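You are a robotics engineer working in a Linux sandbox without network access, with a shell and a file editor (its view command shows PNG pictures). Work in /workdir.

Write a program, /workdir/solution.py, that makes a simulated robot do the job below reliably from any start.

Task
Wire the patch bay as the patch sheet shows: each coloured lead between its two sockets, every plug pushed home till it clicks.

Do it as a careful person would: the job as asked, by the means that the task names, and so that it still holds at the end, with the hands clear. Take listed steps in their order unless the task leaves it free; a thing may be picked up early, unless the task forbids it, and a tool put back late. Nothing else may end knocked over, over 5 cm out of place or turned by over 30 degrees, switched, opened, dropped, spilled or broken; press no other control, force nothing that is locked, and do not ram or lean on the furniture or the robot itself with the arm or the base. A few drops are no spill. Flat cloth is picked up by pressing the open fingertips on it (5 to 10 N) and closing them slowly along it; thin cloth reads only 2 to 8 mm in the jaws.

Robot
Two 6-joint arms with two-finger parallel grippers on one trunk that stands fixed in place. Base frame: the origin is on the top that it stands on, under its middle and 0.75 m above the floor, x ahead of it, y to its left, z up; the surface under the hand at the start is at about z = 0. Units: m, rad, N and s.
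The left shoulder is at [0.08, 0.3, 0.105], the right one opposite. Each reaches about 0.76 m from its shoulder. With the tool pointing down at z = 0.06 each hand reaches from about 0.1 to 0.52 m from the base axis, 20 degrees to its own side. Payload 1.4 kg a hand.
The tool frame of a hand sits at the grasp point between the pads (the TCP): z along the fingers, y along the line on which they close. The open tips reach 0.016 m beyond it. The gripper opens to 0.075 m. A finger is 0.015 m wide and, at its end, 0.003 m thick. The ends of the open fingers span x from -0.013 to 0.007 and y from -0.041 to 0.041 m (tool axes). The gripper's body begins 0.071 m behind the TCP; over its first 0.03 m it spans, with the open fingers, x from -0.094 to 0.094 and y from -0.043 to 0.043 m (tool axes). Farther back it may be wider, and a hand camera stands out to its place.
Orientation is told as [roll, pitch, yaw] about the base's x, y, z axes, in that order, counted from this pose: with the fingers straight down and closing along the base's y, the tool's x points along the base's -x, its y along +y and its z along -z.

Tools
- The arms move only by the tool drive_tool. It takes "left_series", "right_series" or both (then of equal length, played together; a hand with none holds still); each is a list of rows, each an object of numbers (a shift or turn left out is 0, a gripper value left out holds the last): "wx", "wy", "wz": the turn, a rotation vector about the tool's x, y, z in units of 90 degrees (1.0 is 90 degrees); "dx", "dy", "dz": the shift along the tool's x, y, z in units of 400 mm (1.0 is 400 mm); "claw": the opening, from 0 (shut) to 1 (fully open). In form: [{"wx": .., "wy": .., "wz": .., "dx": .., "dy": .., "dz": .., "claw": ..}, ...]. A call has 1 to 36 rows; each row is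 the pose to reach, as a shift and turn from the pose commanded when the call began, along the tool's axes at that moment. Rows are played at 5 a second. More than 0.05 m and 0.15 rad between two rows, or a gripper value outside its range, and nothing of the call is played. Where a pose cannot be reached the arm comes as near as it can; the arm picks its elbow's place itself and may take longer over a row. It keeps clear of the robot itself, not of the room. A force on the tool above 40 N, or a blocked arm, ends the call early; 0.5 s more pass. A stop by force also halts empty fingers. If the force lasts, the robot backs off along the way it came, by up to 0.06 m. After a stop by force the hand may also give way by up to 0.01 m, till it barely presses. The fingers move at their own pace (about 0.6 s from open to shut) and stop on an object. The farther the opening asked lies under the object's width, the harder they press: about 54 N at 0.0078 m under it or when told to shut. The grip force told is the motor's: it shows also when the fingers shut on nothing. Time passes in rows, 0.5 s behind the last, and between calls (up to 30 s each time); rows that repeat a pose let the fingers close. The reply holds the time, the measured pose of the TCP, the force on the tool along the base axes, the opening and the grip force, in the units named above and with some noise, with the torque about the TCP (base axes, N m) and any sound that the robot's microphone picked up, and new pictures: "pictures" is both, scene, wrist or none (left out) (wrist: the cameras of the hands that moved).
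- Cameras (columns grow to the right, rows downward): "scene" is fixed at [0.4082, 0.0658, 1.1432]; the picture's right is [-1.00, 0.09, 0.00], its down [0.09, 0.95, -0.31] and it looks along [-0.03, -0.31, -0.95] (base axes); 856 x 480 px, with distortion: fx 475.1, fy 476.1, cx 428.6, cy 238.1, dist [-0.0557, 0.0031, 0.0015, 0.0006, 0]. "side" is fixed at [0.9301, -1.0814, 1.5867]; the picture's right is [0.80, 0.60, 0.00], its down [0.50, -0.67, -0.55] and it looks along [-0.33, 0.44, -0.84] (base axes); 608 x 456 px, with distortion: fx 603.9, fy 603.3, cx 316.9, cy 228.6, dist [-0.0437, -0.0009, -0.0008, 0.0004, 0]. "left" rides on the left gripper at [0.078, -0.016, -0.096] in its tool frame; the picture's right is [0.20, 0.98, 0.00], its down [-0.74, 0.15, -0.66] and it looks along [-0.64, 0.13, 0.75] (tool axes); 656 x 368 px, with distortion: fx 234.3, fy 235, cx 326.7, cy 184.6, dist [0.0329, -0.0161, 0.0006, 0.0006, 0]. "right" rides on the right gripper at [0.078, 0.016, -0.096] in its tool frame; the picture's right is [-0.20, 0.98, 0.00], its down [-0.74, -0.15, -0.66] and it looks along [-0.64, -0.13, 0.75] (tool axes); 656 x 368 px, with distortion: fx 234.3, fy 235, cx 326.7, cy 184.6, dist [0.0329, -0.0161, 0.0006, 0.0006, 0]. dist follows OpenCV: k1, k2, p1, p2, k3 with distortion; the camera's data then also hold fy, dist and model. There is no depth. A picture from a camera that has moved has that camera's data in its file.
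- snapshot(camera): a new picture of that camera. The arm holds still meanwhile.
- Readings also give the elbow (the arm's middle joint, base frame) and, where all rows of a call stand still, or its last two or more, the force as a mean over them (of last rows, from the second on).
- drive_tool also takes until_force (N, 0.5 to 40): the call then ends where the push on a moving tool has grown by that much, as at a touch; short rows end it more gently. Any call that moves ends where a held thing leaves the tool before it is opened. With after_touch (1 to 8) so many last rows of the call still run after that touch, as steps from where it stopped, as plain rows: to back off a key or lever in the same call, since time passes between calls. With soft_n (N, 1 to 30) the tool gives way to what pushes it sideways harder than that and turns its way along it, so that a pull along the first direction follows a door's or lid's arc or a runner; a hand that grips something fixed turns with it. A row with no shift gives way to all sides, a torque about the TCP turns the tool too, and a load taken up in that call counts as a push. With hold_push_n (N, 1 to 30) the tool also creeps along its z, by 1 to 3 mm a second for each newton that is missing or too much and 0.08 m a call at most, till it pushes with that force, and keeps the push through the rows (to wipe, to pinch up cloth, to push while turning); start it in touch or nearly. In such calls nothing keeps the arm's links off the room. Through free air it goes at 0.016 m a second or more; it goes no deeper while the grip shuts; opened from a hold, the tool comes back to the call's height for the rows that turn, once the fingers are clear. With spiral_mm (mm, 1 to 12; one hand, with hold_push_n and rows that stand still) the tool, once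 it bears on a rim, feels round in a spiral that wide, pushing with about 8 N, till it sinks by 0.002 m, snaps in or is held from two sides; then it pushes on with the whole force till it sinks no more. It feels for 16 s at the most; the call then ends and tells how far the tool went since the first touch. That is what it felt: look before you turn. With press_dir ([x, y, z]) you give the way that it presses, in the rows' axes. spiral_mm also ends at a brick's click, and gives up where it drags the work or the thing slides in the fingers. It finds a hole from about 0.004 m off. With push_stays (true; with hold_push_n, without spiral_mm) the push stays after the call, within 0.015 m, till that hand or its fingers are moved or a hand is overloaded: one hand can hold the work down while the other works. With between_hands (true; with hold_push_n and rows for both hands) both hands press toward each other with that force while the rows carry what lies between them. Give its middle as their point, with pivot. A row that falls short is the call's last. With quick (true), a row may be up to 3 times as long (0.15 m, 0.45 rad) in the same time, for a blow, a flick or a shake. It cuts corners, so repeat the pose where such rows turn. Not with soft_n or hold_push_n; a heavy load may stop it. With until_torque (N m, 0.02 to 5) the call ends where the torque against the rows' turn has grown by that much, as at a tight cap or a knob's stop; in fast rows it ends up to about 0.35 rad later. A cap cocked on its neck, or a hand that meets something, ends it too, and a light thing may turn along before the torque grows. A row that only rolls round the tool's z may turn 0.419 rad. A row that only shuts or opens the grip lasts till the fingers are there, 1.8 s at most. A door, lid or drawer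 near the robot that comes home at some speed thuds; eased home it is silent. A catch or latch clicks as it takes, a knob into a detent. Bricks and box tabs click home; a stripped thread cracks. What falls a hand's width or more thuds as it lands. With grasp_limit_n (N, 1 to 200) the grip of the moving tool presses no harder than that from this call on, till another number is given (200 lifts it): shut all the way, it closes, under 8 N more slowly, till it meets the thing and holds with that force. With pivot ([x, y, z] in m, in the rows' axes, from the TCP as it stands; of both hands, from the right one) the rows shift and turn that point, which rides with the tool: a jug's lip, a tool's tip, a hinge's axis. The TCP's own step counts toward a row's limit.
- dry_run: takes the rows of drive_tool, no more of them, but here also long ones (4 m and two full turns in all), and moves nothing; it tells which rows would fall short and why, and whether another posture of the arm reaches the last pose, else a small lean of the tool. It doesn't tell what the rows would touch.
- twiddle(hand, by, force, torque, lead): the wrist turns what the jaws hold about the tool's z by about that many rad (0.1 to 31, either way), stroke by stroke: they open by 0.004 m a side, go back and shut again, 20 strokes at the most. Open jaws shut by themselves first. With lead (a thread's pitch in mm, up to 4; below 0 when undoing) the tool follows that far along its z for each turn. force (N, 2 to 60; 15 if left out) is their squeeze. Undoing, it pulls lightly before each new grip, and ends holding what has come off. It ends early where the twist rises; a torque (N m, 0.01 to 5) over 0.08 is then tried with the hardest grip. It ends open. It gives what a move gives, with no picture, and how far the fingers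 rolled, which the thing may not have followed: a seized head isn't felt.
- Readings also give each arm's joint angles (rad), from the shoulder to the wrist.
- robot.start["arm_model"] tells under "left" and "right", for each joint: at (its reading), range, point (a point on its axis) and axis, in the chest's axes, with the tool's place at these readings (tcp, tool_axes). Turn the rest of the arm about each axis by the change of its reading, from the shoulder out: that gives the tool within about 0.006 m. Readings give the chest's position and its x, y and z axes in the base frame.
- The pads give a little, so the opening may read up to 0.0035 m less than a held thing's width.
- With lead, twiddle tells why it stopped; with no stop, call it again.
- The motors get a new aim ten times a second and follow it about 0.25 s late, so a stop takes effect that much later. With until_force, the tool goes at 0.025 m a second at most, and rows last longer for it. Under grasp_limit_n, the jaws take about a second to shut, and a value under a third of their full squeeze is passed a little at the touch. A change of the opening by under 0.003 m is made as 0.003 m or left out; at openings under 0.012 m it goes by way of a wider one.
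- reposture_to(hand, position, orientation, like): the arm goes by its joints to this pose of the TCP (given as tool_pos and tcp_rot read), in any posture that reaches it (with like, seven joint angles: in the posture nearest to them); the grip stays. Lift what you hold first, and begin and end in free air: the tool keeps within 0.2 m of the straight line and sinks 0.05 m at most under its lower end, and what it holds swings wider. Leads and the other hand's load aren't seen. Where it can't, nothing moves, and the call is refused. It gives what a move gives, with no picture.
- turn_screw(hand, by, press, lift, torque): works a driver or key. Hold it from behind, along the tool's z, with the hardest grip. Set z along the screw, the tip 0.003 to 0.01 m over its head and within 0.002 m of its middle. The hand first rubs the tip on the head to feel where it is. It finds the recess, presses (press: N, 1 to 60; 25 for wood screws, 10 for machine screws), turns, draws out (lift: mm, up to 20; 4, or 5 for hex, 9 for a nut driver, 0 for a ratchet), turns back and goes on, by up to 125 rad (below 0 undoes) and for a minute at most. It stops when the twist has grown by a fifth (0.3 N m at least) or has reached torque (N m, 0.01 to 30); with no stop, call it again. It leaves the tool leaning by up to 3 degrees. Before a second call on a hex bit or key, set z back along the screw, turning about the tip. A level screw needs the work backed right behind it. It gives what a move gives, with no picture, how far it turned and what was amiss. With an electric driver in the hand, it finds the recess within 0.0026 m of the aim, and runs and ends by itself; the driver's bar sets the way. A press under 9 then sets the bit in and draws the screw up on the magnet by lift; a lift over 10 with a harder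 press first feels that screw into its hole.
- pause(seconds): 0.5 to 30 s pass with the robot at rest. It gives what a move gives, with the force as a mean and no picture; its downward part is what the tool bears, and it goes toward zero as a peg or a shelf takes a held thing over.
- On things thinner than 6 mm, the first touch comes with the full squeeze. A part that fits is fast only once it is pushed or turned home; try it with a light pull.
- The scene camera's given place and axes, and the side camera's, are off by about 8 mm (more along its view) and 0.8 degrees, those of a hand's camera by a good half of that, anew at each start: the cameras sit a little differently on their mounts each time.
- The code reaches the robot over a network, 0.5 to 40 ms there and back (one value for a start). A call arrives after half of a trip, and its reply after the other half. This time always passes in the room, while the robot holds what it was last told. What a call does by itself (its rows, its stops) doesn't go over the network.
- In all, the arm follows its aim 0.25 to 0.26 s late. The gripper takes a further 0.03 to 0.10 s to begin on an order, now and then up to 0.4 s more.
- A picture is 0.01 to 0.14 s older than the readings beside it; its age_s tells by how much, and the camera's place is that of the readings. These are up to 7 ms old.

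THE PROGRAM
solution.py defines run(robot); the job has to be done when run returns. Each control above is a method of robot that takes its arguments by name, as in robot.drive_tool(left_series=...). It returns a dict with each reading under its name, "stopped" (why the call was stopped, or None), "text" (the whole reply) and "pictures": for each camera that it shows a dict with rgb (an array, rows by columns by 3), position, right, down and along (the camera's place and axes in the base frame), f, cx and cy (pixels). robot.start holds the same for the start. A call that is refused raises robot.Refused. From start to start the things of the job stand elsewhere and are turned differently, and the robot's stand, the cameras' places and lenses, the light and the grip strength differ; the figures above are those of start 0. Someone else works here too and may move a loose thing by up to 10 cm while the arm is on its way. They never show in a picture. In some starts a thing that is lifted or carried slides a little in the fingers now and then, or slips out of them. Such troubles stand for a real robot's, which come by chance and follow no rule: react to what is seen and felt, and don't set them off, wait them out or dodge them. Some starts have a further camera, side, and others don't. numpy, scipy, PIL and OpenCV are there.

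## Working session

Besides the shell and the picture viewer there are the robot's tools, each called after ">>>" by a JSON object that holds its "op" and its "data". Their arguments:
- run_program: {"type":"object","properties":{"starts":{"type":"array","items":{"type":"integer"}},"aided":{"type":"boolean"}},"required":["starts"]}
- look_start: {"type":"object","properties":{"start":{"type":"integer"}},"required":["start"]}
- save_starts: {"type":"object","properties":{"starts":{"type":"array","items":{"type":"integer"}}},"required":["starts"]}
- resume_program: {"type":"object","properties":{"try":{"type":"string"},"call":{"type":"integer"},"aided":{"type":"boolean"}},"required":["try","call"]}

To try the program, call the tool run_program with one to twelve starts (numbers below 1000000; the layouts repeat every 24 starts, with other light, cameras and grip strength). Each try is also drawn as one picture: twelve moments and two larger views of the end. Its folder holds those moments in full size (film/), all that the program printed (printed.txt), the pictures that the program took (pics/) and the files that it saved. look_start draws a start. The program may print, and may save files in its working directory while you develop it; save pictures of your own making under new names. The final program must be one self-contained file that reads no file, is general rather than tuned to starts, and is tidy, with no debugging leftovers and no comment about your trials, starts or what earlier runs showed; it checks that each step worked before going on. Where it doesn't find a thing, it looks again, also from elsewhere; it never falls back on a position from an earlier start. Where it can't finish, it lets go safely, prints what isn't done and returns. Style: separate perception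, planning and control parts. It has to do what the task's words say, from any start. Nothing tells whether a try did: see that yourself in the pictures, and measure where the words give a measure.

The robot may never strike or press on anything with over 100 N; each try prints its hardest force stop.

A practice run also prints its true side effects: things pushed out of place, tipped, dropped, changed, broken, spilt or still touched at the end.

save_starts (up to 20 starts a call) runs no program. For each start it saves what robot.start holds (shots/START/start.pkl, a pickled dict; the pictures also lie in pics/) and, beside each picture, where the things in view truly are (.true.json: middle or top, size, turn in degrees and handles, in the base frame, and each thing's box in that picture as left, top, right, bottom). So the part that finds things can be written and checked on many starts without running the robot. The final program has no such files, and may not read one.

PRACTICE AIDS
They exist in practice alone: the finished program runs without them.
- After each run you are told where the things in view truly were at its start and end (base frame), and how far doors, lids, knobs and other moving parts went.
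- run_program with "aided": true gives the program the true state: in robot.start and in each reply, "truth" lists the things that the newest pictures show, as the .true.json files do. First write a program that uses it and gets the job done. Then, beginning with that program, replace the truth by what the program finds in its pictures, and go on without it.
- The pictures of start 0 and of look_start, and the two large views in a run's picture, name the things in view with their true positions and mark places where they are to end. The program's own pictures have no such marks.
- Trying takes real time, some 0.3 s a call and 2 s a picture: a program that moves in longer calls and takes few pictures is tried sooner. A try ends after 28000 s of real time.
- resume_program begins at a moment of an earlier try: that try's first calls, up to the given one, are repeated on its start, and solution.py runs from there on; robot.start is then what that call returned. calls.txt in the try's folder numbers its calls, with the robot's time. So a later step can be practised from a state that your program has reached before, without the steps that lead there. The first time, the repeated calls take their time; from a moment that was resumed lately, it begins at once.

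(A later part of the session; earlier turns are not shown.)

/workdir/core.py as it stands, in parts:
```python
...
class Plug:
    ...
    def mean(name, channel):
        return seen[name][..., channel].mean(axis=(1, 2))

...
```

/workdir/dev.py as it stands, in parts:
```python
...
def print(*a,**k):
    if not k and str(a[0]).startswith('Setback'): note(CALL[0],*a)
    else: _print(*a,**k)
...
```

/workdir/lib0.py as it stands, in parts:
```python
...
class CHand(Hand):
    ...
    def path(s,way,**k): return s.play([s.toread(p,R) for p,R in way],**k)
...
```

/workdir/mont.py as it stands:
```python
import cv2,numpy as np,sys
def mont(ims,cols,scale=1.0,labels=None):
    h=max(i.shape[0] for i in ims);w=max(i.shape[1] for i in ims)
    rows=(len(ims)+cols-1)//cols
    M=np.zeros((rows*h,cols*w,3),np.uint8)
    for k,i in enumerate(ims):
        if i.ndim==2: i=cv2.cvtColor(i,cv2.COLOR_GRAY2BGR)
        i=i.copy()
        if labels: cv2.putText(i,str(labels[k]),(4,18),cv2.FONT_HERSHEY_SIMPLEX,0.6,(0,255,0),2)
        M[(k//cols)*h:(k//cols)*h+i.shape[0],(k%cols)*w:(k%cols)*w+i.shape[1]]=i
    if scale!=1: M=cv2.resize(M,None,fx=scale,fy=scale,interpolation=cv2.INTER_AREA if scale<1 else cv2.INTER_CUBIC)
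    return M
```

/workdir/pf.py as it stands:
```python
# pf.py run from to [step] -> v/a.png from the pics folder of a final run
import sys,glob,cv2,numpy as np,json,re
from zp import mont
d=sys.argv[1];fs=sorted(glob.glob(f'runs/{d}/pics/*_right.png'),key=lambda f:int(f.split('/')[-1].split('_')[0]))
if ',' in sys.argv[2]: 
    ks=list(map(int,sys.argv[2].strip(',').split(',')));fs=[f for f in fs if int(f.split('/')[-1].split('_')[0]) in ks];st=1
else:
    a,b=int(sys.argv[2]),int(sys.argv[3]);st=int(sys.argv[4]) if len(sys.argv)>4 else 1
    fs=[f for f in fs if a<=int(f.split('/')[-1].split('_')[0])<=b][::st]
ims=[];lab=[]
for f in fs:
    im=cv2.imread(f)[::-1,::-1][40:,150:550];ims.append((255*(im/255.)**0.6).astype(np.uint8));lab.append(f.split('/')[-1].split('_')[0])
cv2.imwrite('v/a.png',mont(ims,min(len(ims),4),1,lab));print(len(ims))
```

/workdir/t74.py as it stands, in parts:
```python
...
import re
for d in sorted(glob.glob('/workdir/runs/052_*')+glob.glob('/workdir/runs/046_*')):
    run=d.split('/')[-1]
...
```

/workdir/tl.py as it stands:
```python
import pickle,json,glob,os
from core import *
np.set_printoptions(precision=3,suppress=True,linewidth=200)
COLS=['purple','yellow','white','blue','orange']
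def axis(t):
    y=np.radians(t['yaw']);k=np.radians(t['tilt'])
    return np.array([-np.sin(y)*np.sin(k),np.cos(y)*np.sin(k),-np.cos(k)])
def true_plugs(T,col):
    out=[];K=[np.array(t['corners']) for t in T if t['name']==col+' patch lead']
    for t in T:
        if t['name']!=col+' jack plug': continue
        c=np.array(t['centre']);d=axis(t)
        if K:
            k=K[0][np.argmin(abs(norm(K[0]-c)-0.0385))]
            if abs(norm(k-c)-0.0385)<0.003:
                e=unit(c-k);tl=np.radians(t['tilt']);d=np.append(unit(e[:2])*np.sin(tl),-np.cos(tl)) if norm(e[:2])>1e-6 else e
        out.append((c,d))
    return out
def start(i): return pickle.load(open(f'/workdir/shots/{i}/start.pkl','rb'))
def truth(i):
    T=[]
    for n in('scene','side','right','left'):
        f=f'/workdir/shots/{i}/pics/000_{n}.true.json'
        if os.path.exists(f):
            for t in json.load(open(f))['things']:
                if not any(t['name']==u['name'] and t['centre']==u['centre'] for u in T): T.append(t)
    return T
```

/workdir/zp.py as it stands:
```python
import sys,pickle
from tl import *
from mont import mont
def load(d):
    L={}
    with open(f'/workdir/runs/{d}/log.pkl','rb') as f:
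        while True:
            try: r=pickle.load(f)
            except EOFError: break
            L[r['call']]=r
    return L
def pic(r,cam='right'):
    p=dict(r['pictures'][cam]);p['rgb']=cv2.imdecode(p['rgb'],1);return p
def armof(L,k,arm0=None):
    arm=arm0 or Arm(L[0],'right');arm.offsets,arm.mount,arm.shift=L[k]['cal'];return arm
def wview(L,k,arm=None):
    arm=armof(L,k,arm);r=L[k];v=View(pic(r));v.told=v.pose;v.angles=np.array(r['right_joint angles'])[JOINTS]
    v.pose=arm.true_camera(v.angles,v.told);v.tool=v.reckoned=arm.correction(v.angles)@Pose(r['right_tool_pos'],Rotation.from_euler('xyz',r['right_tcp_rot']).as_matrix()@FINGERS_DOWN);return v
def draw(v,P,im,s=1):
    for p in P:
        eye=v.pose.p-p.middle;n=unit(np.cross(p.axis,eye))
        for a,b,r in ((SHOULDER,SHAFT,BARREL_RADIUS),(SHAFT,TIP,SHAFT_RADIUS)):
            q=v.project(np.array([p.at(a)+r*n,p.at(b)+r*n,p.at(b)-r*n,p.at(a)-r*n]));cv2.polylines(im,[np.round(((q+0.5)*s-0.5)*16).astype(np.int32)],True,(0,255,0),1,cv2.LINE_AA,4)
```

View /workdir/v/a.png

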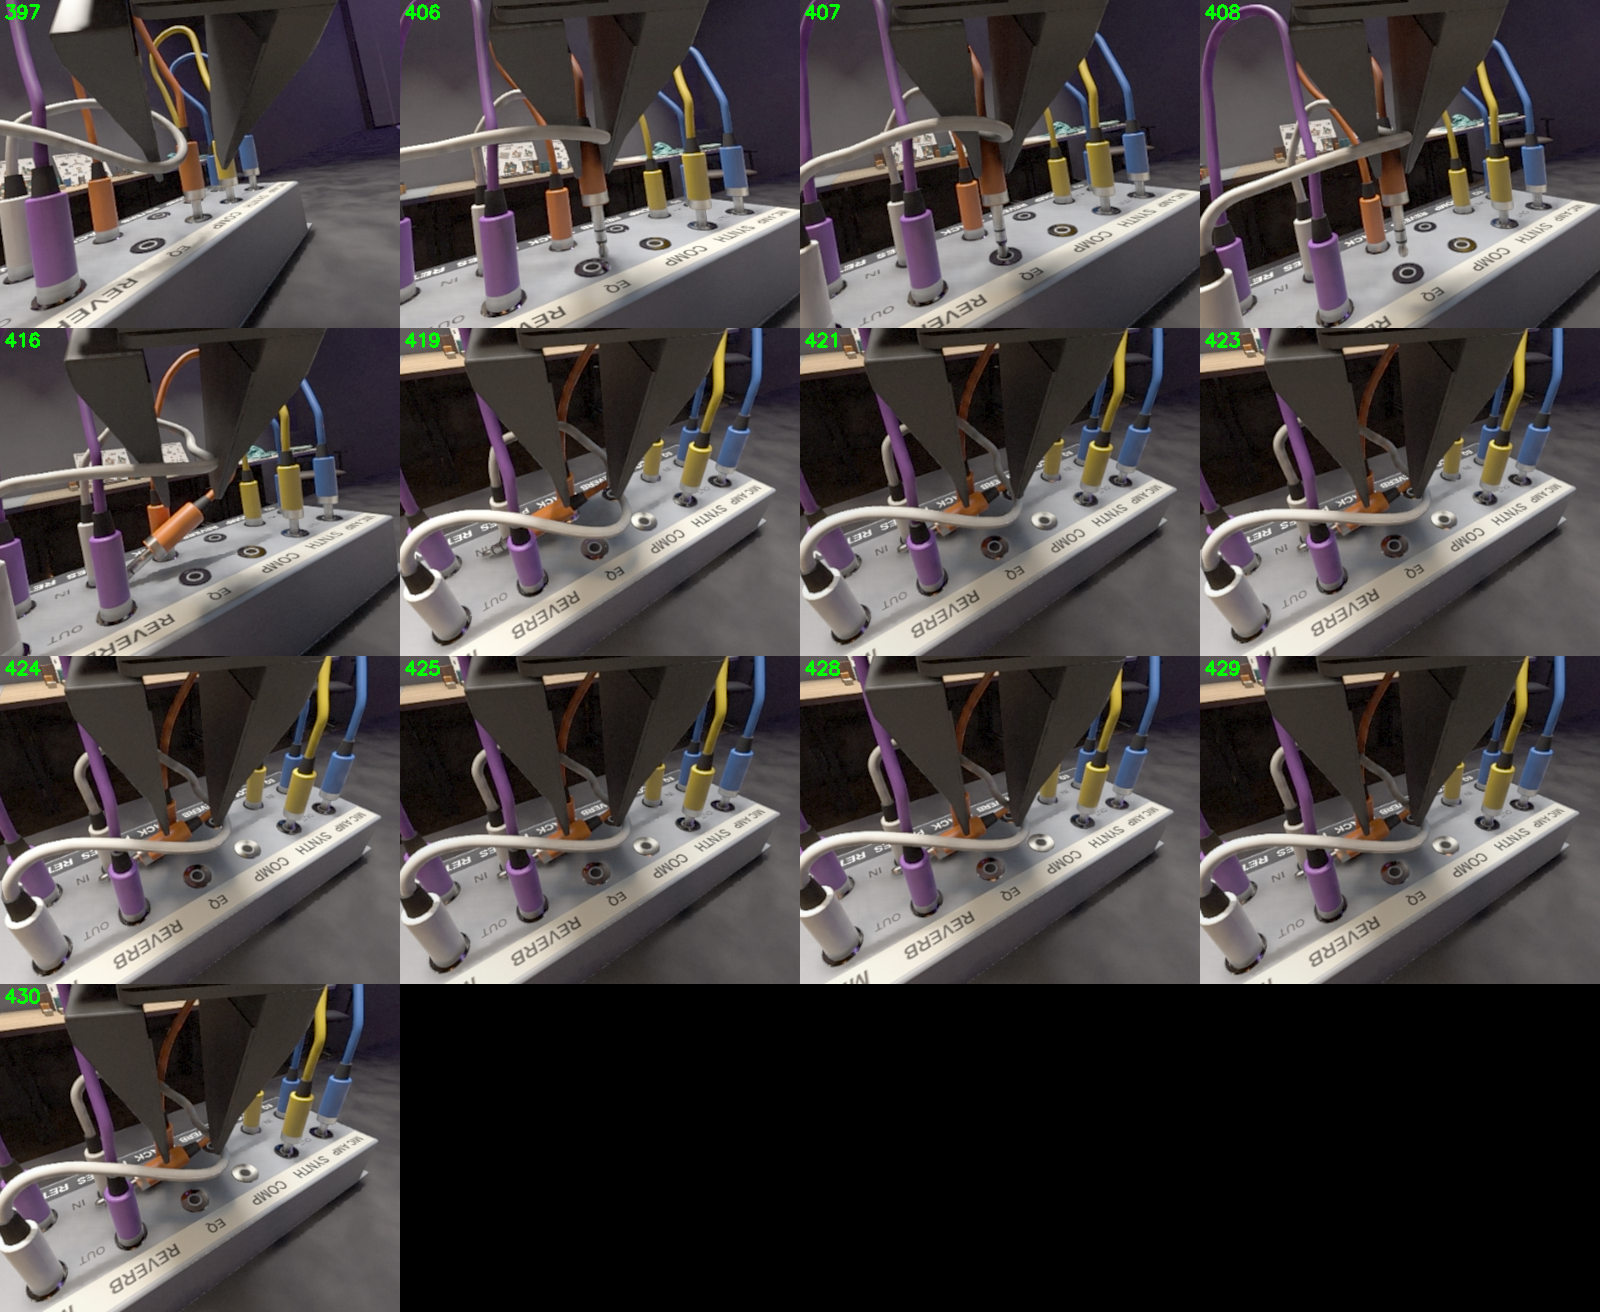

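```bash
cd /workdir; python3 pf.py 060_start7210 340 397
```

```text
15
```

View /workdir/v/a.png

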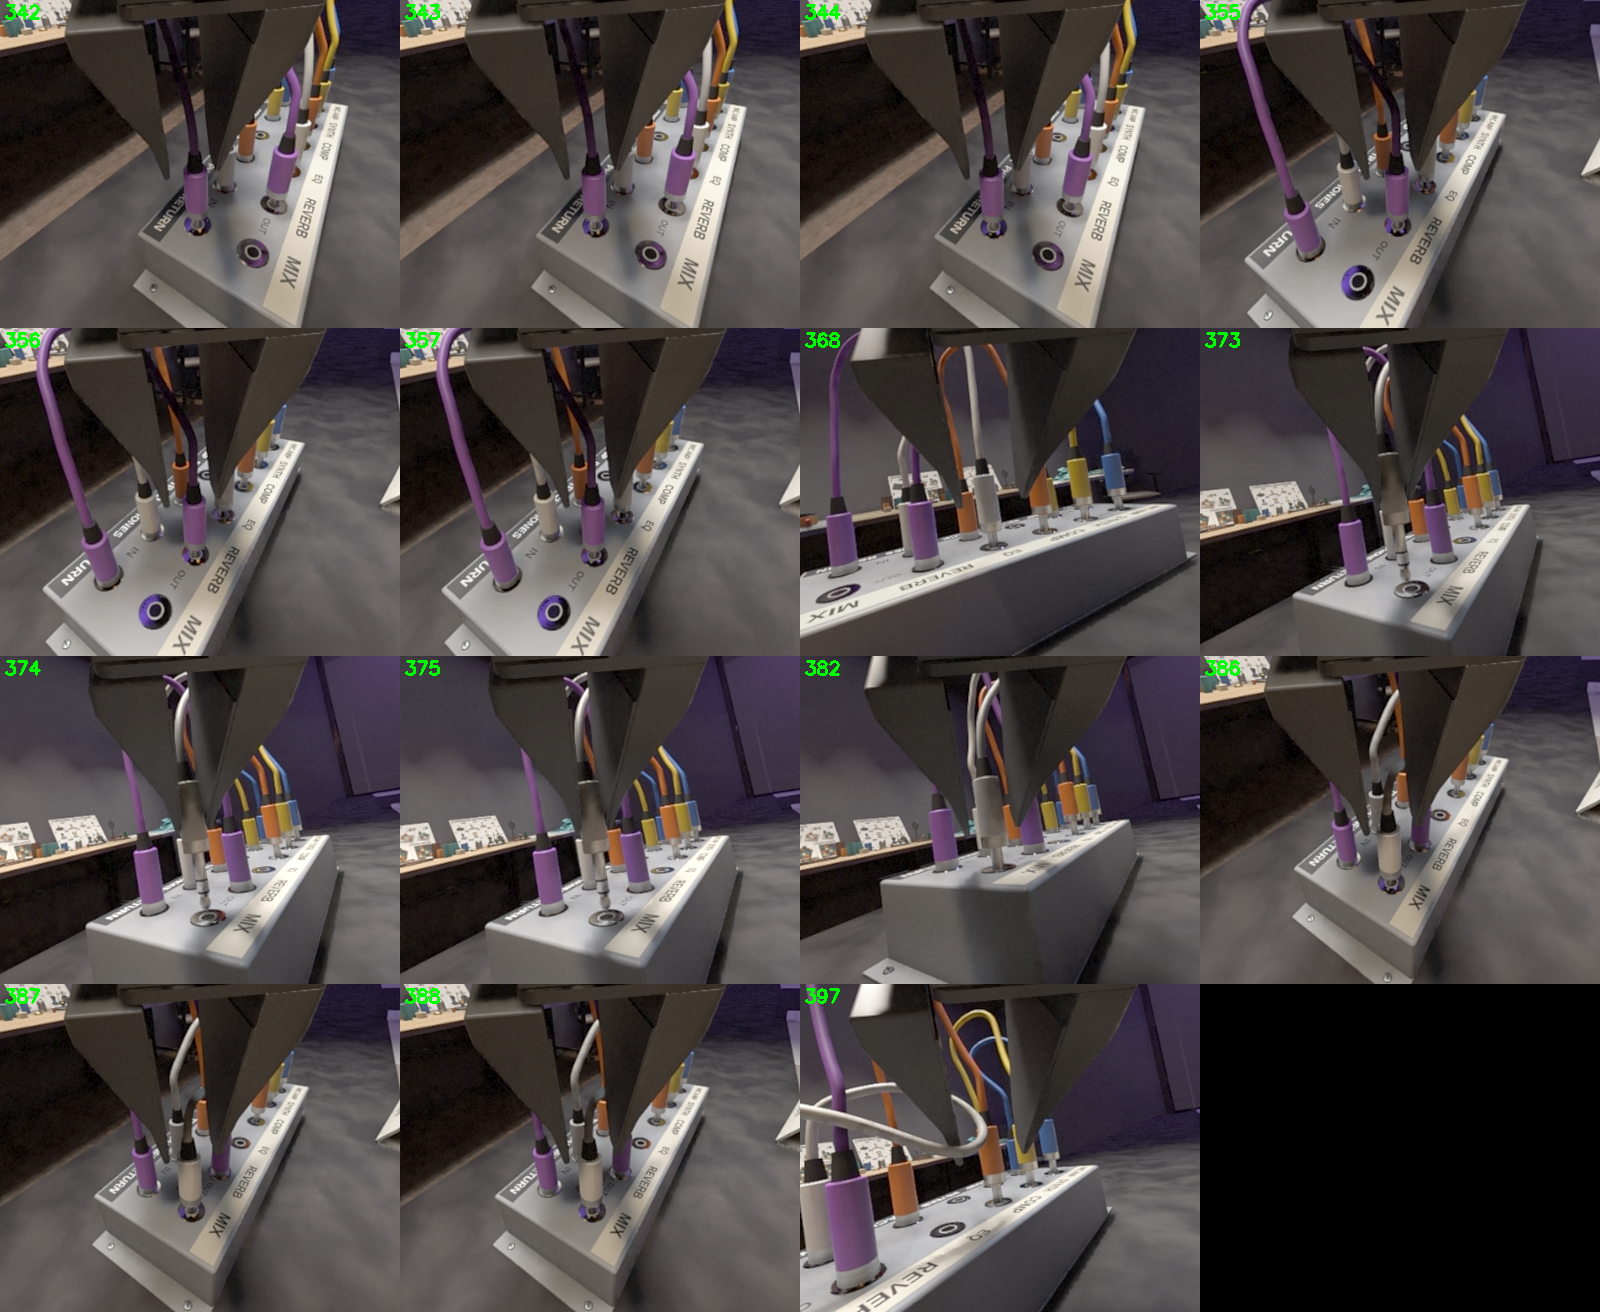

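```bash
cd /workdir; python3 - <<'EOF'
import glob,json
for f in sorted(glob.glob('/workdir/runs/060_start7208/pics/*_right.json'))[-48:]:
    j=json.load(open(f));print(f.split('/')[-1][:3],[round(x*1000) for x in j['position']],end='; ')
EOF
cat src/55_room.py; sed -n 1,123p src/70_hand.py
```

```text
339 [231, -26, 105]; 340 [230, -27, 97]; 347 [230, -28, 71]; 350 [251, -42, 187]; 351 [251, -45, 183]; 352 [250, -45, 183]; 364 [212, -85, 188]; 365 [211, -87, 183]; 366 [210, -88, 184]; 376 [125, -143, 89]; 382 [193, -27, 108]; 383 [193, -30, 98]; 384 [192, -30, 99]; 391 [191, -32, 76]; 394 [211, -46, 186]; 395 [211, -44, 185]; 396 [212, -43, 184]; 407 [167, -134, 88]; 413 [152, -162, 105]; 414 [160, -152, 108]; 415 [160, -153, 108]; 423 [155, -154, 88]; 426 [177, -162, 186]; 428 [175, -161, 187]; 429 [173, -160, 190]; 440 [150, -238, 102]; 445 [153, -195, 106]; 446 [156, -195, 103]; 451 [156, -197, 79]; 456 [136, -214, 101]; 461 [189, -244, 107]; 462 [189, -242, 103]; 468 [188, -244, 79]; 471 [214, -263, 188]; 472 [205, -261, 182]; 473 [195, -259, 190]; 475 [197, -257, 191]; 476 [204, -261, 185]; 477 [202, -260, 191]; 480 [202, -260, 192]; 481 [205, -260, 189]; 482 [208, -259, 187]; 493 [182, -205, 184]; 494 [180, -205, 180]; 495 [180, -203, 179]; 505 [84, -267, 219]; 507 [82, -196, 241]; 510 [78, -108, 196]; # =============================================================================
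# Planning: what the hand has to keep clear of
# =============================================================================

PAD = np.array([-0.004, 0.0, 0.012])
FINGERTIP = np.array([-0.003, 0.0, 0.016])
CORNER = np.array([-0.094, 0.0, -0.071])
ARCH_TOP = 0.22
# Shares of the way from the shoulder to the elbow, and the room that the upper arm needs round them.
UPPER_ARM = np.array([(0.2, 0.052), (0.3, 0.048), (0.4, 0.044), (0.55, 0.044), (0.7, 0.044), (0.85, 0.044), (1.0, 0.048)])


def ahead(heading_deg):
    angle = np.radians(heading_deg)
    return np.stack([np.cos(angle), np.sin(angle), np.zeros_like(angle)], -1)


def heading_of(vector):
    return np.degrees(np.arctan2(vector[..., 1], vector[..., 0]))


def stance_of(pose):
    """Heading and tilt of the tool, in degrees."""
    heading = heading_of(np.cross(pose.R[:, 1], UP))
    return heading, np.degrees(np.arctan2(pose.R[:, 2] @ ahead(heading), -pose.R[2, 2]))


def tool_at(point, place, heading, tilt):
    """The tool pose(s) with that heading and tilt that bring a point of the tool to the place."""
    return Pose.placing(point, place, attitude(heading, tilt))


def hand_spheres(width):
    """Centres and radii of spheres along the edges of the fingers, the palm and the camera, in the tool's frame."""
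    spheres = [(x, side * (width / 2 + 0.003 + 0.022 * part), 0.016 - 0.087 * part, 0.0)
               for part in np.linspace(0, 1, 6) for side in (-1, 1)
               for x in np.linspace(0.007, -0.013 - 0.082 * part, 2 + round(2 * part))]
    spheres += [(x, y, z, 0.0) for x in (-0.095, -0.05, 0.0) for y in (-0.043, 0.0, 0.043) for z in (-0.071, -0.101)]
    spheres += [(0.085, 0.016, -0.105, 0.028), (0.04, 0.008, -0.115, 0.025), (0.0, 0.0, -0.13, 0.04), (0.0, 0.0, -0.19, 0.04)]
    spheres = np.array(spheres)
    return spheres[:, :3], spheres[:, 3]


def blank_out_hand(view, width):
    """Mark the fingers and the palm in a view of the hand's own camera."""
    points, radii = hand_spheres(width)
    finger = (radii == 0) & (points[:, 2] > -0.075)
    for part in (finger & (points[:, 1] > 0), finger & (points[:, 1] < 0), (radii == 0) & (points[:, 2] < -0.07)):
        view.blank_out(view.tool.to_world(np.vstack([points[part], points[part] * [1, 0, 1] + np.sign(points[part] * [0, 1, 0]) * (width / 2 - 0.002)])))


def box_gaps(beyond):
    """How far points are from a box, given by how much they lie beyond each of its faces."""
    return norm(np.maximum(beyond, 0)) + np.minimum(beyond.max(axis=-1), 0)


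class Room:
    """The bay, the sheet's stand and the robot's own trunk and shoulder, and the arm that moves among them."""

    def __init__(self, bay, stand, arm):
        self.bay, self.stand, self.arm = bay, stand, arm
        self.shoulder = arm.points[0]
        self.holes = bay.to_world(SOCKETS)

    def stand_gaps(self, points):
        x, y, z = np.moveaxis(self.stand.to_own(points), -1, 0)
        return box_gaps(np.stack([x * np.cos(CARD_LEAN) + z * np.sin(CARD_LEAN), -x - STAND_DEPTH,
                                  abs(y) - CARD_HALF_WIDTH, z - CARD_LENGTH * np.cos(CARD_LEAN)], -1))

    def gaps(self, points, headroom=0.0):
        """How far points are from the nearest of these things; headroom makes the bay that much taller."""
        own = self.bay.to_own(points)
        bay = box_gaps(np.concatenate([abs(own[..., :2]) - BAY_HALF, own[..., 2:] - headroom], -1))
        shoulder = np.maximum(norm(points[..., :2] - self.shoulder[:2]) - 0.06, points[..., 2] - 0.135)
        return np.minimum.reduce([bay, self.stand_gaps(points), shoulder, norm(points[..., :2]) - 0.088])

    def clearance(self, poses, width=0.03, headroom=0.0):
        """How far the hand is from the nearest of these things at the pose(s)."""
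        centres, radii = hand_spheres(width)
        return (self.gaps(poses.to_world(centres), headroom) - radii).min(axis=-1)

    def burden(self, poses, gap, margin):
        """By how many centimetres the upper arm is too near the sheet at the poses.

        It is infinite where the hand isn't clear by the gap, or a joint is within the margin of its limit.
        """
        burden = np.full(poses.p.shape[:-1], np.inf)
        clear = self.clearance(poses) > gap
        if clear.any():
            joints, reached = self.arm.posture(poses[clear], np.broadcast_to(margin, clear.shape)[clear, None])
            axis = joints[:, 1, None] + UPPER_ARM[:, :1] * (joints[:, 2] - joints[:, 1])[:, None]
            burden[clear] = np.where(reached, 100 * (UPPER_ARM[:, 1] - self.stand_gaps(axis)).max(axis=-1, initial=0), np.inf)
        return burden

    def choose(self, paths, costs, gap, margin, tolerated=0.0):
        """The number of the path, or single pose, whose cost and worst burden add up to the least. None if none will do."""
        order, best, least = np.argsort(costs, kind="stable"), None, np.inf
        for start in range(0, len(order), 60):
            batch = order[start:start + 60]
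            if costs[batch[0]] >= least:
                break
            burdens = self.burden(paths[batch], gap, margin).reshape(len(batch), -1) - tolerated
            totals = costs[batch] + burdens.max(axis=1, initial=0)
            if totals.min() < least:
                best, least = batch[totals.argmin()], totals.min()
        return best

    def best_of(self, poses, costs, gap, margin=0.03):
        """The pose that is chosen so, or else the cheapest."""
        best = self.choose(poses, costs, gap, margin)
        return poses[costs.argmin() if best is None else best]

    def blank_out(self, view):
        """Mark the bay and the sheet in a view as no place for a lead that lies on the table."""
        box = grid_of([-1, 1], [-1, 1], [-1, 0]) * np.append(BAY_HALF - 0.002, BAY_HEIGHT)
        card = grid_of([0.005, CARD_LENGTH], [-CARD_HALF_WIDTH, CARD_HALF_WIDTH], [0])
        foot = grid_of([-1, 1], [-1, 1], [-1]) * np.append(BAY_HALF + [0.0, BAY_FOOT], BAY_HEIGHT - 0.002)
        view.blank_out(self.bay.to_world(box))
        view.blank_out(self.bay.to_world(foot))
        view.blank_out((self.stand @ CARD_FACE).to_world(card))


# =============================================================================
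# Control: one hand
# =============================================================================

class Trouble(Exception):
    """A step did not work out."""


def interpolate(start, goals, step, angle_step):
    """Poses that lead from the start through the goals in steps no longer than given."""
    poses = []
    for goal in goals:
        distance, angle = start.gap_to(goal)
        count = max(1, int(np.ceil(max(distance / step, angle / angle_step))))
        swing = rotvec_of(start.R.T @ goal.R)
        poses += [Pose(start.p + part * (goal.p - start.p), start.R @ turn(part * swing))
                  for part in np.arange(1, count + 1) / count]
        start = goal
    return poses


def calmed(path, rows=4):
    """The path averaged over one swing of a hanging plug, so that it leaves the plug still."""
    path = path[:1] * (rows - 2) + path + path[-1:] * (rows - 1)
    parts = [Pose.stack(path[i:i + rows]) for i in range(len(path) - rows + 1)]
    return [Pose(part.p.mean(axis=0), Rotation.from_matrix(part.R).mean().as_matrix()) for part in parts]


class Hand:
    """Drives one arm. Goals are true poses of the tool; the arm model turns them into commands."""

    MOST_ROWS = 36

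    def __init__(self, robot, side):
        self.robot, self.side = robot, side
        self.arm = Arm(robot.start, side)
        self.reply = robot.start
        self.command = self.reading
        self.heard, self.seen = "", None

    def read(self, name):
        return self.reply[f"{self.side}_{name}"]

    @property
    def angles(self):
        return np.array(self.read("joint angles"))[JOINTS]

    @property
    def reading(self):
        return Pose(self.read("tool_pos"), Rotation.from_euler("xyz", self.read("tcp_rot")).as_matrix() @ FINGERS_DOWN)

    @property
    def pose(self):
        """Where the tool truly is."""
        return self.arm.correction(self.angles) @ self.reading

    @property
    def aim(self):
        """Where the tool would truly come to rest in free air."""
        return self.arm.correction(self.angles) @ self.command

    @property
    def width(self):
        return self.read("width")

    def held_back(self, limit):
        """Whether something has stopped the last move, or keeps the hand farther than the limit off its aim."""
        return bool(self.reply.get("stopped")) or norm(self.command.p - self.reading.p) > limit

    def move(self, *goals, step=0.04, angle_step=0.13, rest=0, claw=None, calm=False, **options):
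        """Go through the goals, then rest for some rows. Tells whether no stop came between."""
        path = interpolate(self.aim, goals, step, angle_step) if goals else []
        path = calmed([self.aim] + path) if calm else path
        readings = list(self.arm.reading_for(Pose.stack(path))) if path else []
        readings = interpolate(self.command, readings, 0.048, 0.145) if path else [self.command]
        readings += readings[-1:] * rest
        pictures = options.pop("pictures", "none")
        while readings:
            part, readings = readings[:self.MOST_ROWS], readings[self.MOST_ROWS:]
            if not self.play(part, claw, pictures="none" if readings else pictures, **options):
                return False
        return True

    def play(self, readings, claw, **options):
        rows = []
        for reading in readings:
            own = self.command.inverse() @ reading
            values = np.concatenate([own.p / 0.4, rotvec_of(own.R) / (np.pi / 2)])
            rows.append(dict(zip(("dx", "dy", "dz", "wx", "wy", "wz"), values.tolist())))
            if claw is not None:
                rows[-1]["claw"] = float(claw)
        self.reply = self.robot.drive_tool(**{f"{self.side}_series": rows}, **options)
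        self.heard += str(self.reply.get("heard") or "")
        short = re.search(r"row (\d+): .*?short by ([\d.]+) m and ([\d.]+) rad", self.reply["text"])
        whole = not self.reply["stopped"] and not short
        if whole:
            self.command = readings[-1]
        elif not self.reply["stopped"]:
            before, row = ([self.command] + readings)[int(short[1]) - 1:int(short[1]) + 1]
            line = Pose.stack([before] + interpolate(before, [row], 0.0005, 0.002))
            distance, angle = line.gap_to(row)
            self.command = line[np.argmin(abs(distance - float(short[2])) + 0.1 * abs(angle - float(short[3])))]
        else:
            self.command = self.reading
        return whole

    def look(self, *goals, **options):
        """Go through the goals and take a picture at rest."""
        self.move(*goals, **{"rest": 1, **options}, pictures="wrist")
        if self.side not in self.reply["pictures"]:
            self.move(pictures="wrist")
        return self.view()

    def view(self):
        """The hand camera's picture of the last move, with the camera's true pose."""
        view = View(self.reply["pictures"][self.side])
        view.told, view.angles = view.pose, self.angles
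        view.pose = self.arm.true_camera(view.angles, view.told)
        view.tool = view.reckoned = self.pose
        self.seen = view
        return view
```

```bash
cd /workdir; python3 pf.py 060_start7208 391,396,407,413,423,426,440,456,468,471,473,482
```

```text
12
```

View /workdir/v/a.png

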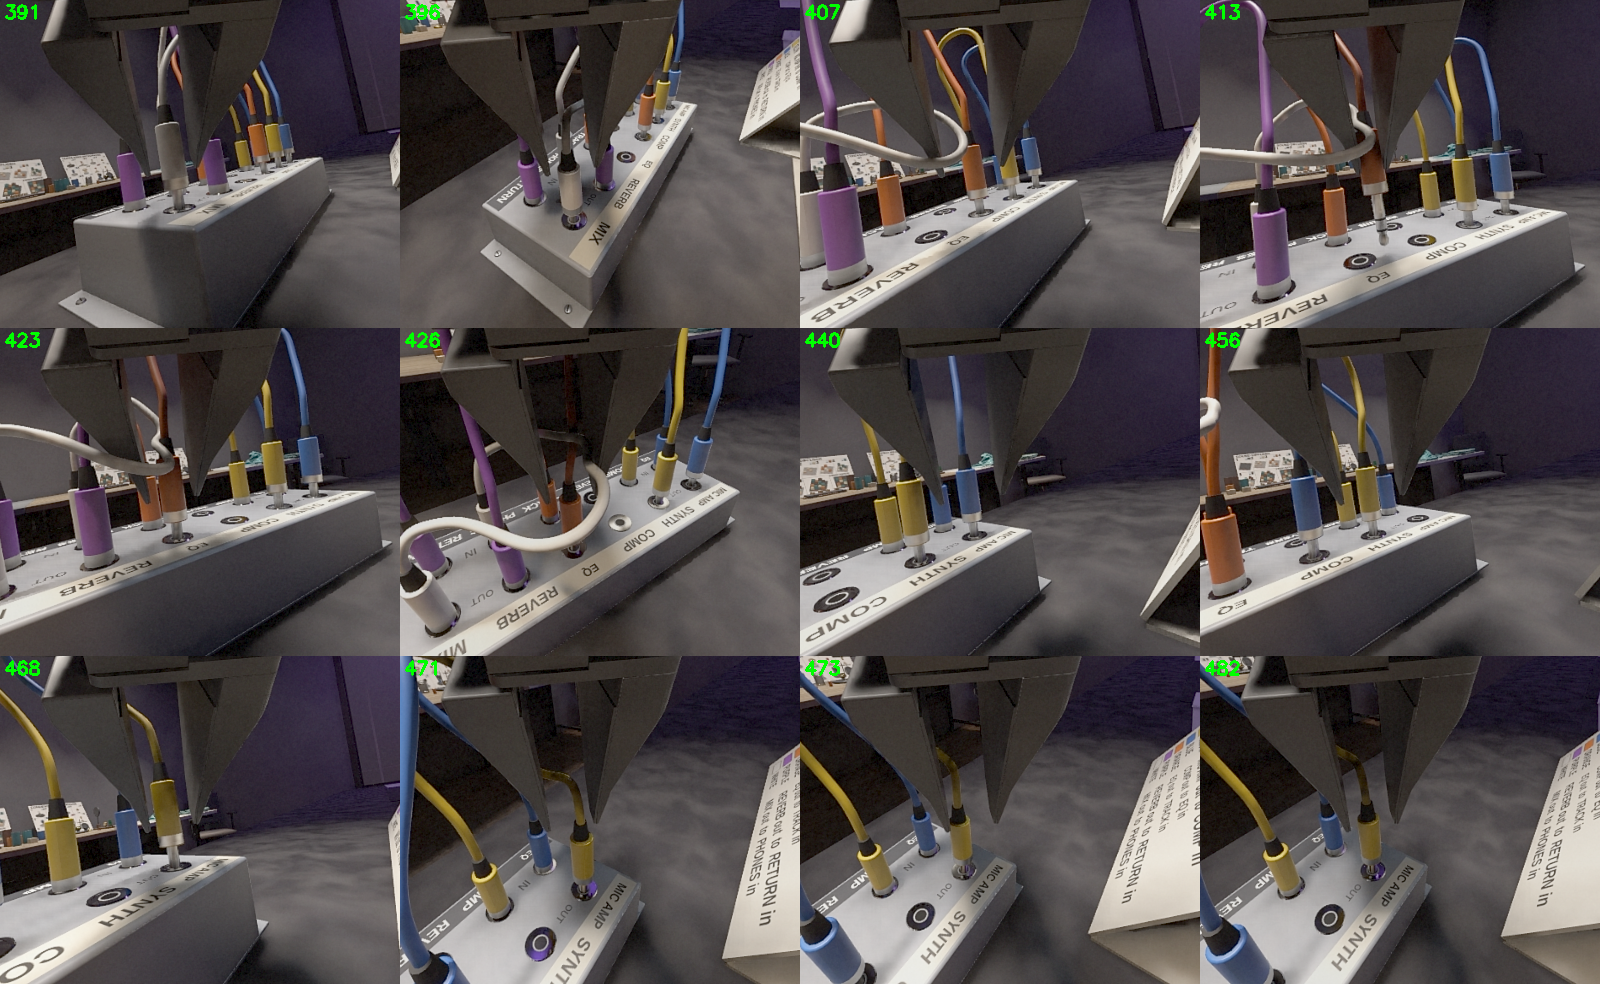

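```bash
cd /workdir; cat zp.py | head -50; cat e24.py; sed -n 1,200p dev.py | head -150
```

```text
import sys,pickle
from tl import *
from mont import mont
def load(d):
    L={}
    with open(f'/workdir/runs/{d}/log.pkl','rb') as f:
        while True:
            try: r=pickle.load(f)
            except EOFError: break
            L[r['call']]=r
    return L
def pic(r,cam='right'):
    p=dict(r['pictures'][cam]);p['rgb']=cv2.imdecode(p['rgb'],1);return p
def armof(L,k,arm0=None):
    arm=arm0 or Arm(L[0],'right');arm.offsets,arm.mount,arm.shift=L[k]['cal'];return arm
def wview(L,k,arm=None):
    arm=armof(L,k,arm);r=L[k];v=View(pic(r));v.told=v.pose;v.angles=np.array(r['right_joint angles'])[JOINTS]
    v.pose=arm.true_camera(v.angles,v.told);v.tool=v.reckoned=arm.correction(v.angles)@Pose(r['right_tool_pos'],Rotation.from_euler('xyz',r['right_tcp_rot']).as_matrix()@FINGERS_DOWN);return v
def draw(v,P,im,s=1):
    for p in P:
        eye=v.pose.p-p.middle;n=unit(np.cross(p.axis,eye))
        for a,b,r in ((SHOULDER,SHAFT,BARREL_RADIUS),(SHAFT,TIP,SHAFT_RADIUS)):
            q=v.project(np.array([p.at(a)+r*n,p.at(b)+r*n,p.at(b)-r*n,p.at(a)-r*n]));cv2.polylines(im,[np.round(((q+0.5)*s-0.5)*16).astype(np.int32)],True,(0,255,0),1,cv2.LINE_AA,4)
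def main(robot):
    if robot.start['clock']>0: job,i=restore(robot);JOB[0]=job
    else:
        job=JOB[0]=Job(robot);record(robot.start);job.survey();i=0
        say('bay',mm(job.room.bay.p,1),'sheet corner',mm(job.room.stand.to_world([0,0.17,0])),job.wiring)
    adv=Job.advance;I=[i]
    def advance(job):
        job.hand.move();checkpoint(job,I[0]);I[0]+=1;step=next_step(job.wiring,job.fitter.filled,job.fitter.home,job.left_out)
        if I[0]>LAST: raise KeyboardInterrupt
        r=adv(job)
        if step: note(step[0][0]+step[1][:2],f"{job.hand.reply['clock']:.0f}")
        return r
    Job.advance=advance
    try: job.work()
    except KeyboardInterrupt: pass
    job.rest();note('left',job.unfinished())
LAST=40
# ---- development harness (not part of the final program)
import pickle, time, os, copy, glob, traceback, io
from collections import namedtuple
np.set_printoptions(precision=4,suppress=True,linewidth=170)
KEYS=('clock','left_','right_','chest ')
def extra(r): return ' | '.join(l for l in r['text'].split('\n') if not l.startswith(KEYS+('stops so far',)) and 'joints allow' not in l)
STACK=[];CALL=[0];TRUTH=[[]];JOB=[None];NOTES=[]
def say(*a):
    with open('trace.txt','a') as f: print(*a,file=f)
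def note(*a):
    s=' '.join(str(x) for x in a);NOTES.append(s);say('##',s)
def mm(v,d=0): return '['+' '.join(f'{x*1000:.{d}f}' for x in v)+']'
def taxis(t):
    y=np.radians(t['yaw']);k=np.radians(t['tilt'])
    return np.array([-np.sin(y)*np.sin(k),np.cos(y)*np.sin(k),-np.cos(k)])
def tplugs(col): return [Plug(t['centre'],taxis(t)) for t in TRUTH[0] if t['name']==col+' jack plug']
def ypr(R):
    a=Rotation.from_matrix(R@FINGERS_DOWN).as_euler('ZYX',degrees=True);return f'{a[0]:.0f}/{-a[1]:.0f}/{a[2]:.0f}'
def record(r,**k):
    d={a:b for a,b in r.items() if a!='pictures'};d['pictures']={n:{a:(b if a!='rgb' else cv2.imencode('.png',b)[1]) for a,b in p.items()} for n,p in r.get('pictures',{}).items()}
    d.update(k,call=CALL[0],tag='.'.join(STACK))
    with open('log.pkl','ab') as f: pickle.dump(d,f)
    if r.get('truth') and r.get('pictures'): TRUTH[0]=r['truth']
class Wrap:
    def __init__(s,robot): s.r=robot;s.start=robot.start;s.Refused=robot.Refused
    def drive_tool(s,**k):
        r=s.r.drive_tool(**k);CALL[0]+=1;return r
    def dry_run(s,**k):
        r=s.r.dry_run(**k);CALL[0]+=1;return r
    def snapshot(s,**k):
        r=s.r.snapshot(**k);CALL[0]+=1;record(r);say(CALL[0],'snapshot',k);return r
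_play=Hand.play
def play(self,readings,claw,**o):
    ok=_play(self,readings,claw,**o);r=self.reply;a=self.arm
    record(r,side=self.side,command=(self.command.p,self.command.R),cal=(a.offsets,a.mount,a.shift),filled=dict(JOB[0].fitter.filled) if hasattr(JOB[0],'fitter') else {})
    P=self.pose;x=extra(r)
    say(f"{CALL[0]} {'.'.join(STACK[-2:])} t={r['clock']:.0f} p={mm(P.to_world(PAD))} {ypr(P.R)} e={mm(self.reading.p-self.command.p)} w={self.width*1000:.1f} {x[:220]}")
    if r['stopped'] or 'short by' in x or r.get('heard') not in (None,'','snap'): note(CALL[0],'.'.join(STACK[-1:]),re.sub(r'right hand out of reach.*?can: |stops so far[^|]*\| |\(right hand\)| \(1 is at the shoulder\)','',x)[:70])
    return ok
Hand.play=play
def short(x):
    if isinstance(x,Plug): return f'P({mm(x.middle,1)} {x.axis.round(2)} {x.score:.2f})'.replace('  ',' ')
    if isinstance(x,Clutter): return ''
    if isinstance(x,Grasp): return f'G({mm(x.spot)} {x.place} {x.aside} {x.heading:.0f}/{x.tilt:.0f})'
    if isinstance(x,(tuple,list)): return '('+', '.join(short(y) for y in x)+')'
    if isinstance(x,float): return f'{x:.4f}'
    if isinstance(x,Pose): return f'{mm(x.p,1)}'
    if isinstance(x,View): return 'view'
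    return str(x)[:60]
def traced(cls,name):
    f=getattr(cls,name)
    def g(*a,**k):
        STACK.append(name)
        try:
            r=f(*a,**k)
            if r is not None or name in('pinch','take_upright','find_standing'): say('   <',name,short(r))
            return r
        finally: STACK.pop()
    setattr(cls,name,g)
for cls in (Scout,Picker,Fitter,Job):
    for name,f in list(vars(cls).items()):
        if callable(f) and not name.startswith('_') and name not in ('look','upright','check_held','in_jaws','settle','empty','behind','close_look','heading_at','scene','spot_lead','look_for_plugs','advance','work','unfinished','find_free'): traced(cls,name)
_g=TablePlanner.grasp
def _grasp(*a,**k):
    r=_g(*a,**k);say('    grasp',short(r));return r
TablePlanner.grasp=_grasp
def versus(p,col):
    T=tplugs(col)
    if not T: return ''
    t=min(T,key=lambda t:norm(t.middle-p.middle));d=max((t.axis,t.axis*[-1,-1,1]),key=lambda d:d@p.axis)
    return f'err {mm(p.middle-t.middle,1)} tip {mm(p.tip-t.middle-TIP*d,1)} {np.degrees(np.arccos(min(1,d@p.axis))):.0f}deg'
def truths(col): return ' T:'+' '.join(f'{mm(t.middle)}/{t.lean:.0f}' for t in tplugs(col)) if tplugs(col) else ''
def spy(name):
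    f=globals()[name]
    def g(v,col,*a,**k):
        r=f(v,col,*a,**k);P=r if isinstance(r,list) else [r]
        if name=='held_plug':
            w=r.moved(v[-1].tool);say(f'     held th={upright_tilt(r):.0f} {mm(r.middle,1)} {r.score:.2f} tip {mm(w.tip,1)} lean {w.lean:.1f}',versus(w,col),'n',len(getattr(v[-1],'sockets',[])),'fix',mm(v[-1].tool.p-v[-1].reckoned.p,1),truths(col))
        else: say('    ',name,col,*[f'{mm(p.middle)}/{p.lean:.0f} {p.score:.2f} {versus(p,col)};' for p in P[:2]],truths(col))
        return r
    globals()[name]=g
_hs=hanging_side
def hanging_side(V,col,held,e):
    v=V[-1];r=_hs(V,col,held,e);T=sorted(tplugs(col),key=lambda t:t.middle[2]);say('     hanging',r,truths(col),mm(v.tool.to_own(T[0].middle)) if T else '');return r
for n in ('held_plug','lying_plugs','standing_plugs','seated_plug'): spy(n)
def _get(s): return {k:v for k,v in vars(s).items() if k not in('logs','grey','open','channels')}
def _set(s,d):
    vars(s).update(d);s.open=np.ones(s.rgb.shape[:2],np.float32);s.logs=np.log(s.rgb.astype(np.float32)+6);s.grey=np.log(s.rgb.mean(axis=2,dtype=np.float32)+12);s.channels={}
View.__getstate__=_get;View.__setstate__=_set
class Pk(pickle.Pickler):
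    def persistent_id(s,o):
        if isinstance(o,Wrap): return 'robot'
        if isinstance(o,dict) and 'pictures' in o: return 'reply'
        if isinstance(o,type) and o.__module__==Job.__module__: return 'c'+o.__name__
def checkpoint(job,i):
    r=job.hand.reply;b=io.BytesIO();Pk(b).dump((job,i));open(f'ck_{CALL[0]:04d}_{r["clock"]:.1f}_{r["right_tool_pos"][0]:.4f}_{r["right_tool_pos"][1]:.4f}.pkl','wb').write(b.getvalue());say('CHECKPOINT',i,'call',CALL[0])
def restore(robot,pattern='*/ck_*'):
    r=robot.start;F=glob.glob(f'/workdir/runs/{pattern}.pkl')
    def d(f):
        c,x,y=map(float,os.path.basename(f)[:-4].split('_')[2:]);return abs(c-r['clock'])/100+abs(x-r['right_tool_pos'][0])+abs(y-r['right_tool_pos'][1])
    f=min(F,key=d);print('resume',f[14:],round(d(f),4));CALL[0]=int(os.path.basename(f).split('_')[1])
    class U(pickle.Unpickler):
        def persistent_load(s,k): return robot if k=='robot' else r if k=='reply' else globals()[k[1:]]
    job,i=U(open(f,'rb')).load();job.room.arm=job.hand.arm
    return job,i
import builtins;_print=builtins.print
def print(*a,**k):
    if not k and str(a[0]).startswith('Setback'): note(CALL[0],*a)
    else: _print(*a,**k)
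def run(robot):
    robot=Wrap(robot);t=time.process_time()
    try: main(robot)
    except Trouble as e: note('TROUBLE',CALL[0],e)
    except Exception: note(re.sub(r'\s*[~^]{3,}','',traceback.format_exc())[-400:])
    print(' ; '.join(NOTES)[-900:]);print('cpu',round(time.process_time()-t))
WATCH=[False];EVERY=[]
def watch(job,y=-0.11):
    if WATCH[0]: return
    h=Hand(job.robot,'left');r=job.robot.dry_run if 0 else None
    h.reply=job.hand.reply;h.command=h.reading
    h.move(Pose([0.45,0.2,0.22],attitude(-50,35)),Pose([0.47,y,0.15],attitude(-85,50)),claw=0);WATCH[0]=True
_play2=Hand.play
def play2(self,readings,claw,**o):
    if not(WATCH[0] and self.side=='right'): return _play2(self,readings,claw,**o)
    n=4 if STACK and STACK[-1] in EVERY else 99;ok=True
    while readings and ok:
        part,readings=readings[:n],readings[n:]
        ok=_play2(self,part,claw,**(dict(o,pictures='none') if readings else o))
        if STACK[-1:] not in (['align'],['bear_down'],['push_in']): self.robot.snapshot(camera='left')
    return ok
Hand.play=play2
```

```bash
cd /workdir; cat > t80.py <<'EOF'
from zp import *
import glob,os
for d in sorted(glob.glob('runs/053_*')+glob.glob('runs/052_*')):
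    d=os.path.basename(d);L=load(d);out=[]
    bay=None;last=None
    for k in sorted(L):
        r=L[k]
        if not(r.get('truth') and r['pictures']): continue
        f=r.get('filled',{})
        if f.get(5)=='white' and f.get(2)=='orange':
            T=[t for t in r['truth'] if t['name']=='white patch lead'];P=[t for t in r['truth'] if t['name']=='white jack plug']
            if T and len(P)==2:
                m=np.mean([p['centre'] for p in P],axis=0);c=np.array(T[0].get('centre',T[0].get('middle')))
                tag=r['tag'].split('.')[-1][:6]
                if tag!=last: out.append(f"{k}:{tag}{np.round((c-m*[1,1,0])*1000).astype(int).tolist()}".replace(' ',''))
                last=tag
    print(d,*out)
EOF
timeout 550 python3 t80.py
```

```text
052_start3001 342:take_b[32,1,139] 356:take_u[26,3,139]
052_start3003 378:take_b[23,-3,149] 391:take_u[11,3,149]
052_start3005
052_start3006 333:take_b[19,-5,152] 346:take_u[9,3,150]
052_start3007 900:take_b[-6,-17,92] 917:take_u[-11,-8,87]
052_start3009 353:take_b[21,-4,151] 366:take_u[10,3,150]
052_start3010
052_start3011 357:take_b[19,-7,151] 369:take_u[10,-4,151]
052_start3012 325:take_b[19,-5,152] 338:take_u[11,2,150]
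052_start3019 380:take_b[21,-4,151] 392:take_u[11,1,150]
052_start3022 340:take_b[17,-8,153] 351:take_u[11,2,150]
052_start3023 340:take_b[21,-5,151] 351:take_u[11,-4,150]
053_start3005 340:take_b[19,-12,152] 353:take_u[15,-4,149]
053_start3010 363:take_b[-3,-37,134] 376:take_u[-14,-40,105]
053_start4801 351:take_b[30,-7,145] 364:take_u[25,-2,144]
053_start4802 372:take_b[17,-5,153] 383:take_u[10,2,150]
053_start4806 344:take_b[19,-5,151] 355:take_u[10,2,150]
053_start4807
053_start4808 352:take_b[21,-3,151] 365:take_u[11,4,150]
053_start4809 354:take_b[18,-8,152] 366:take_u[10,1,150]
053_start4811 346:take_b[18,-8,151] 358:take_u[8,-6,151]
053_start4815 333:take_b[35,-3,139] 345:take_u[26,0,142]
053_start4816 373:take_b[18,-6,152] 385:take_u[10,2,150]
053_start4821 306:take_b[18,-5,152] 318:take_u[10,2,150]
```

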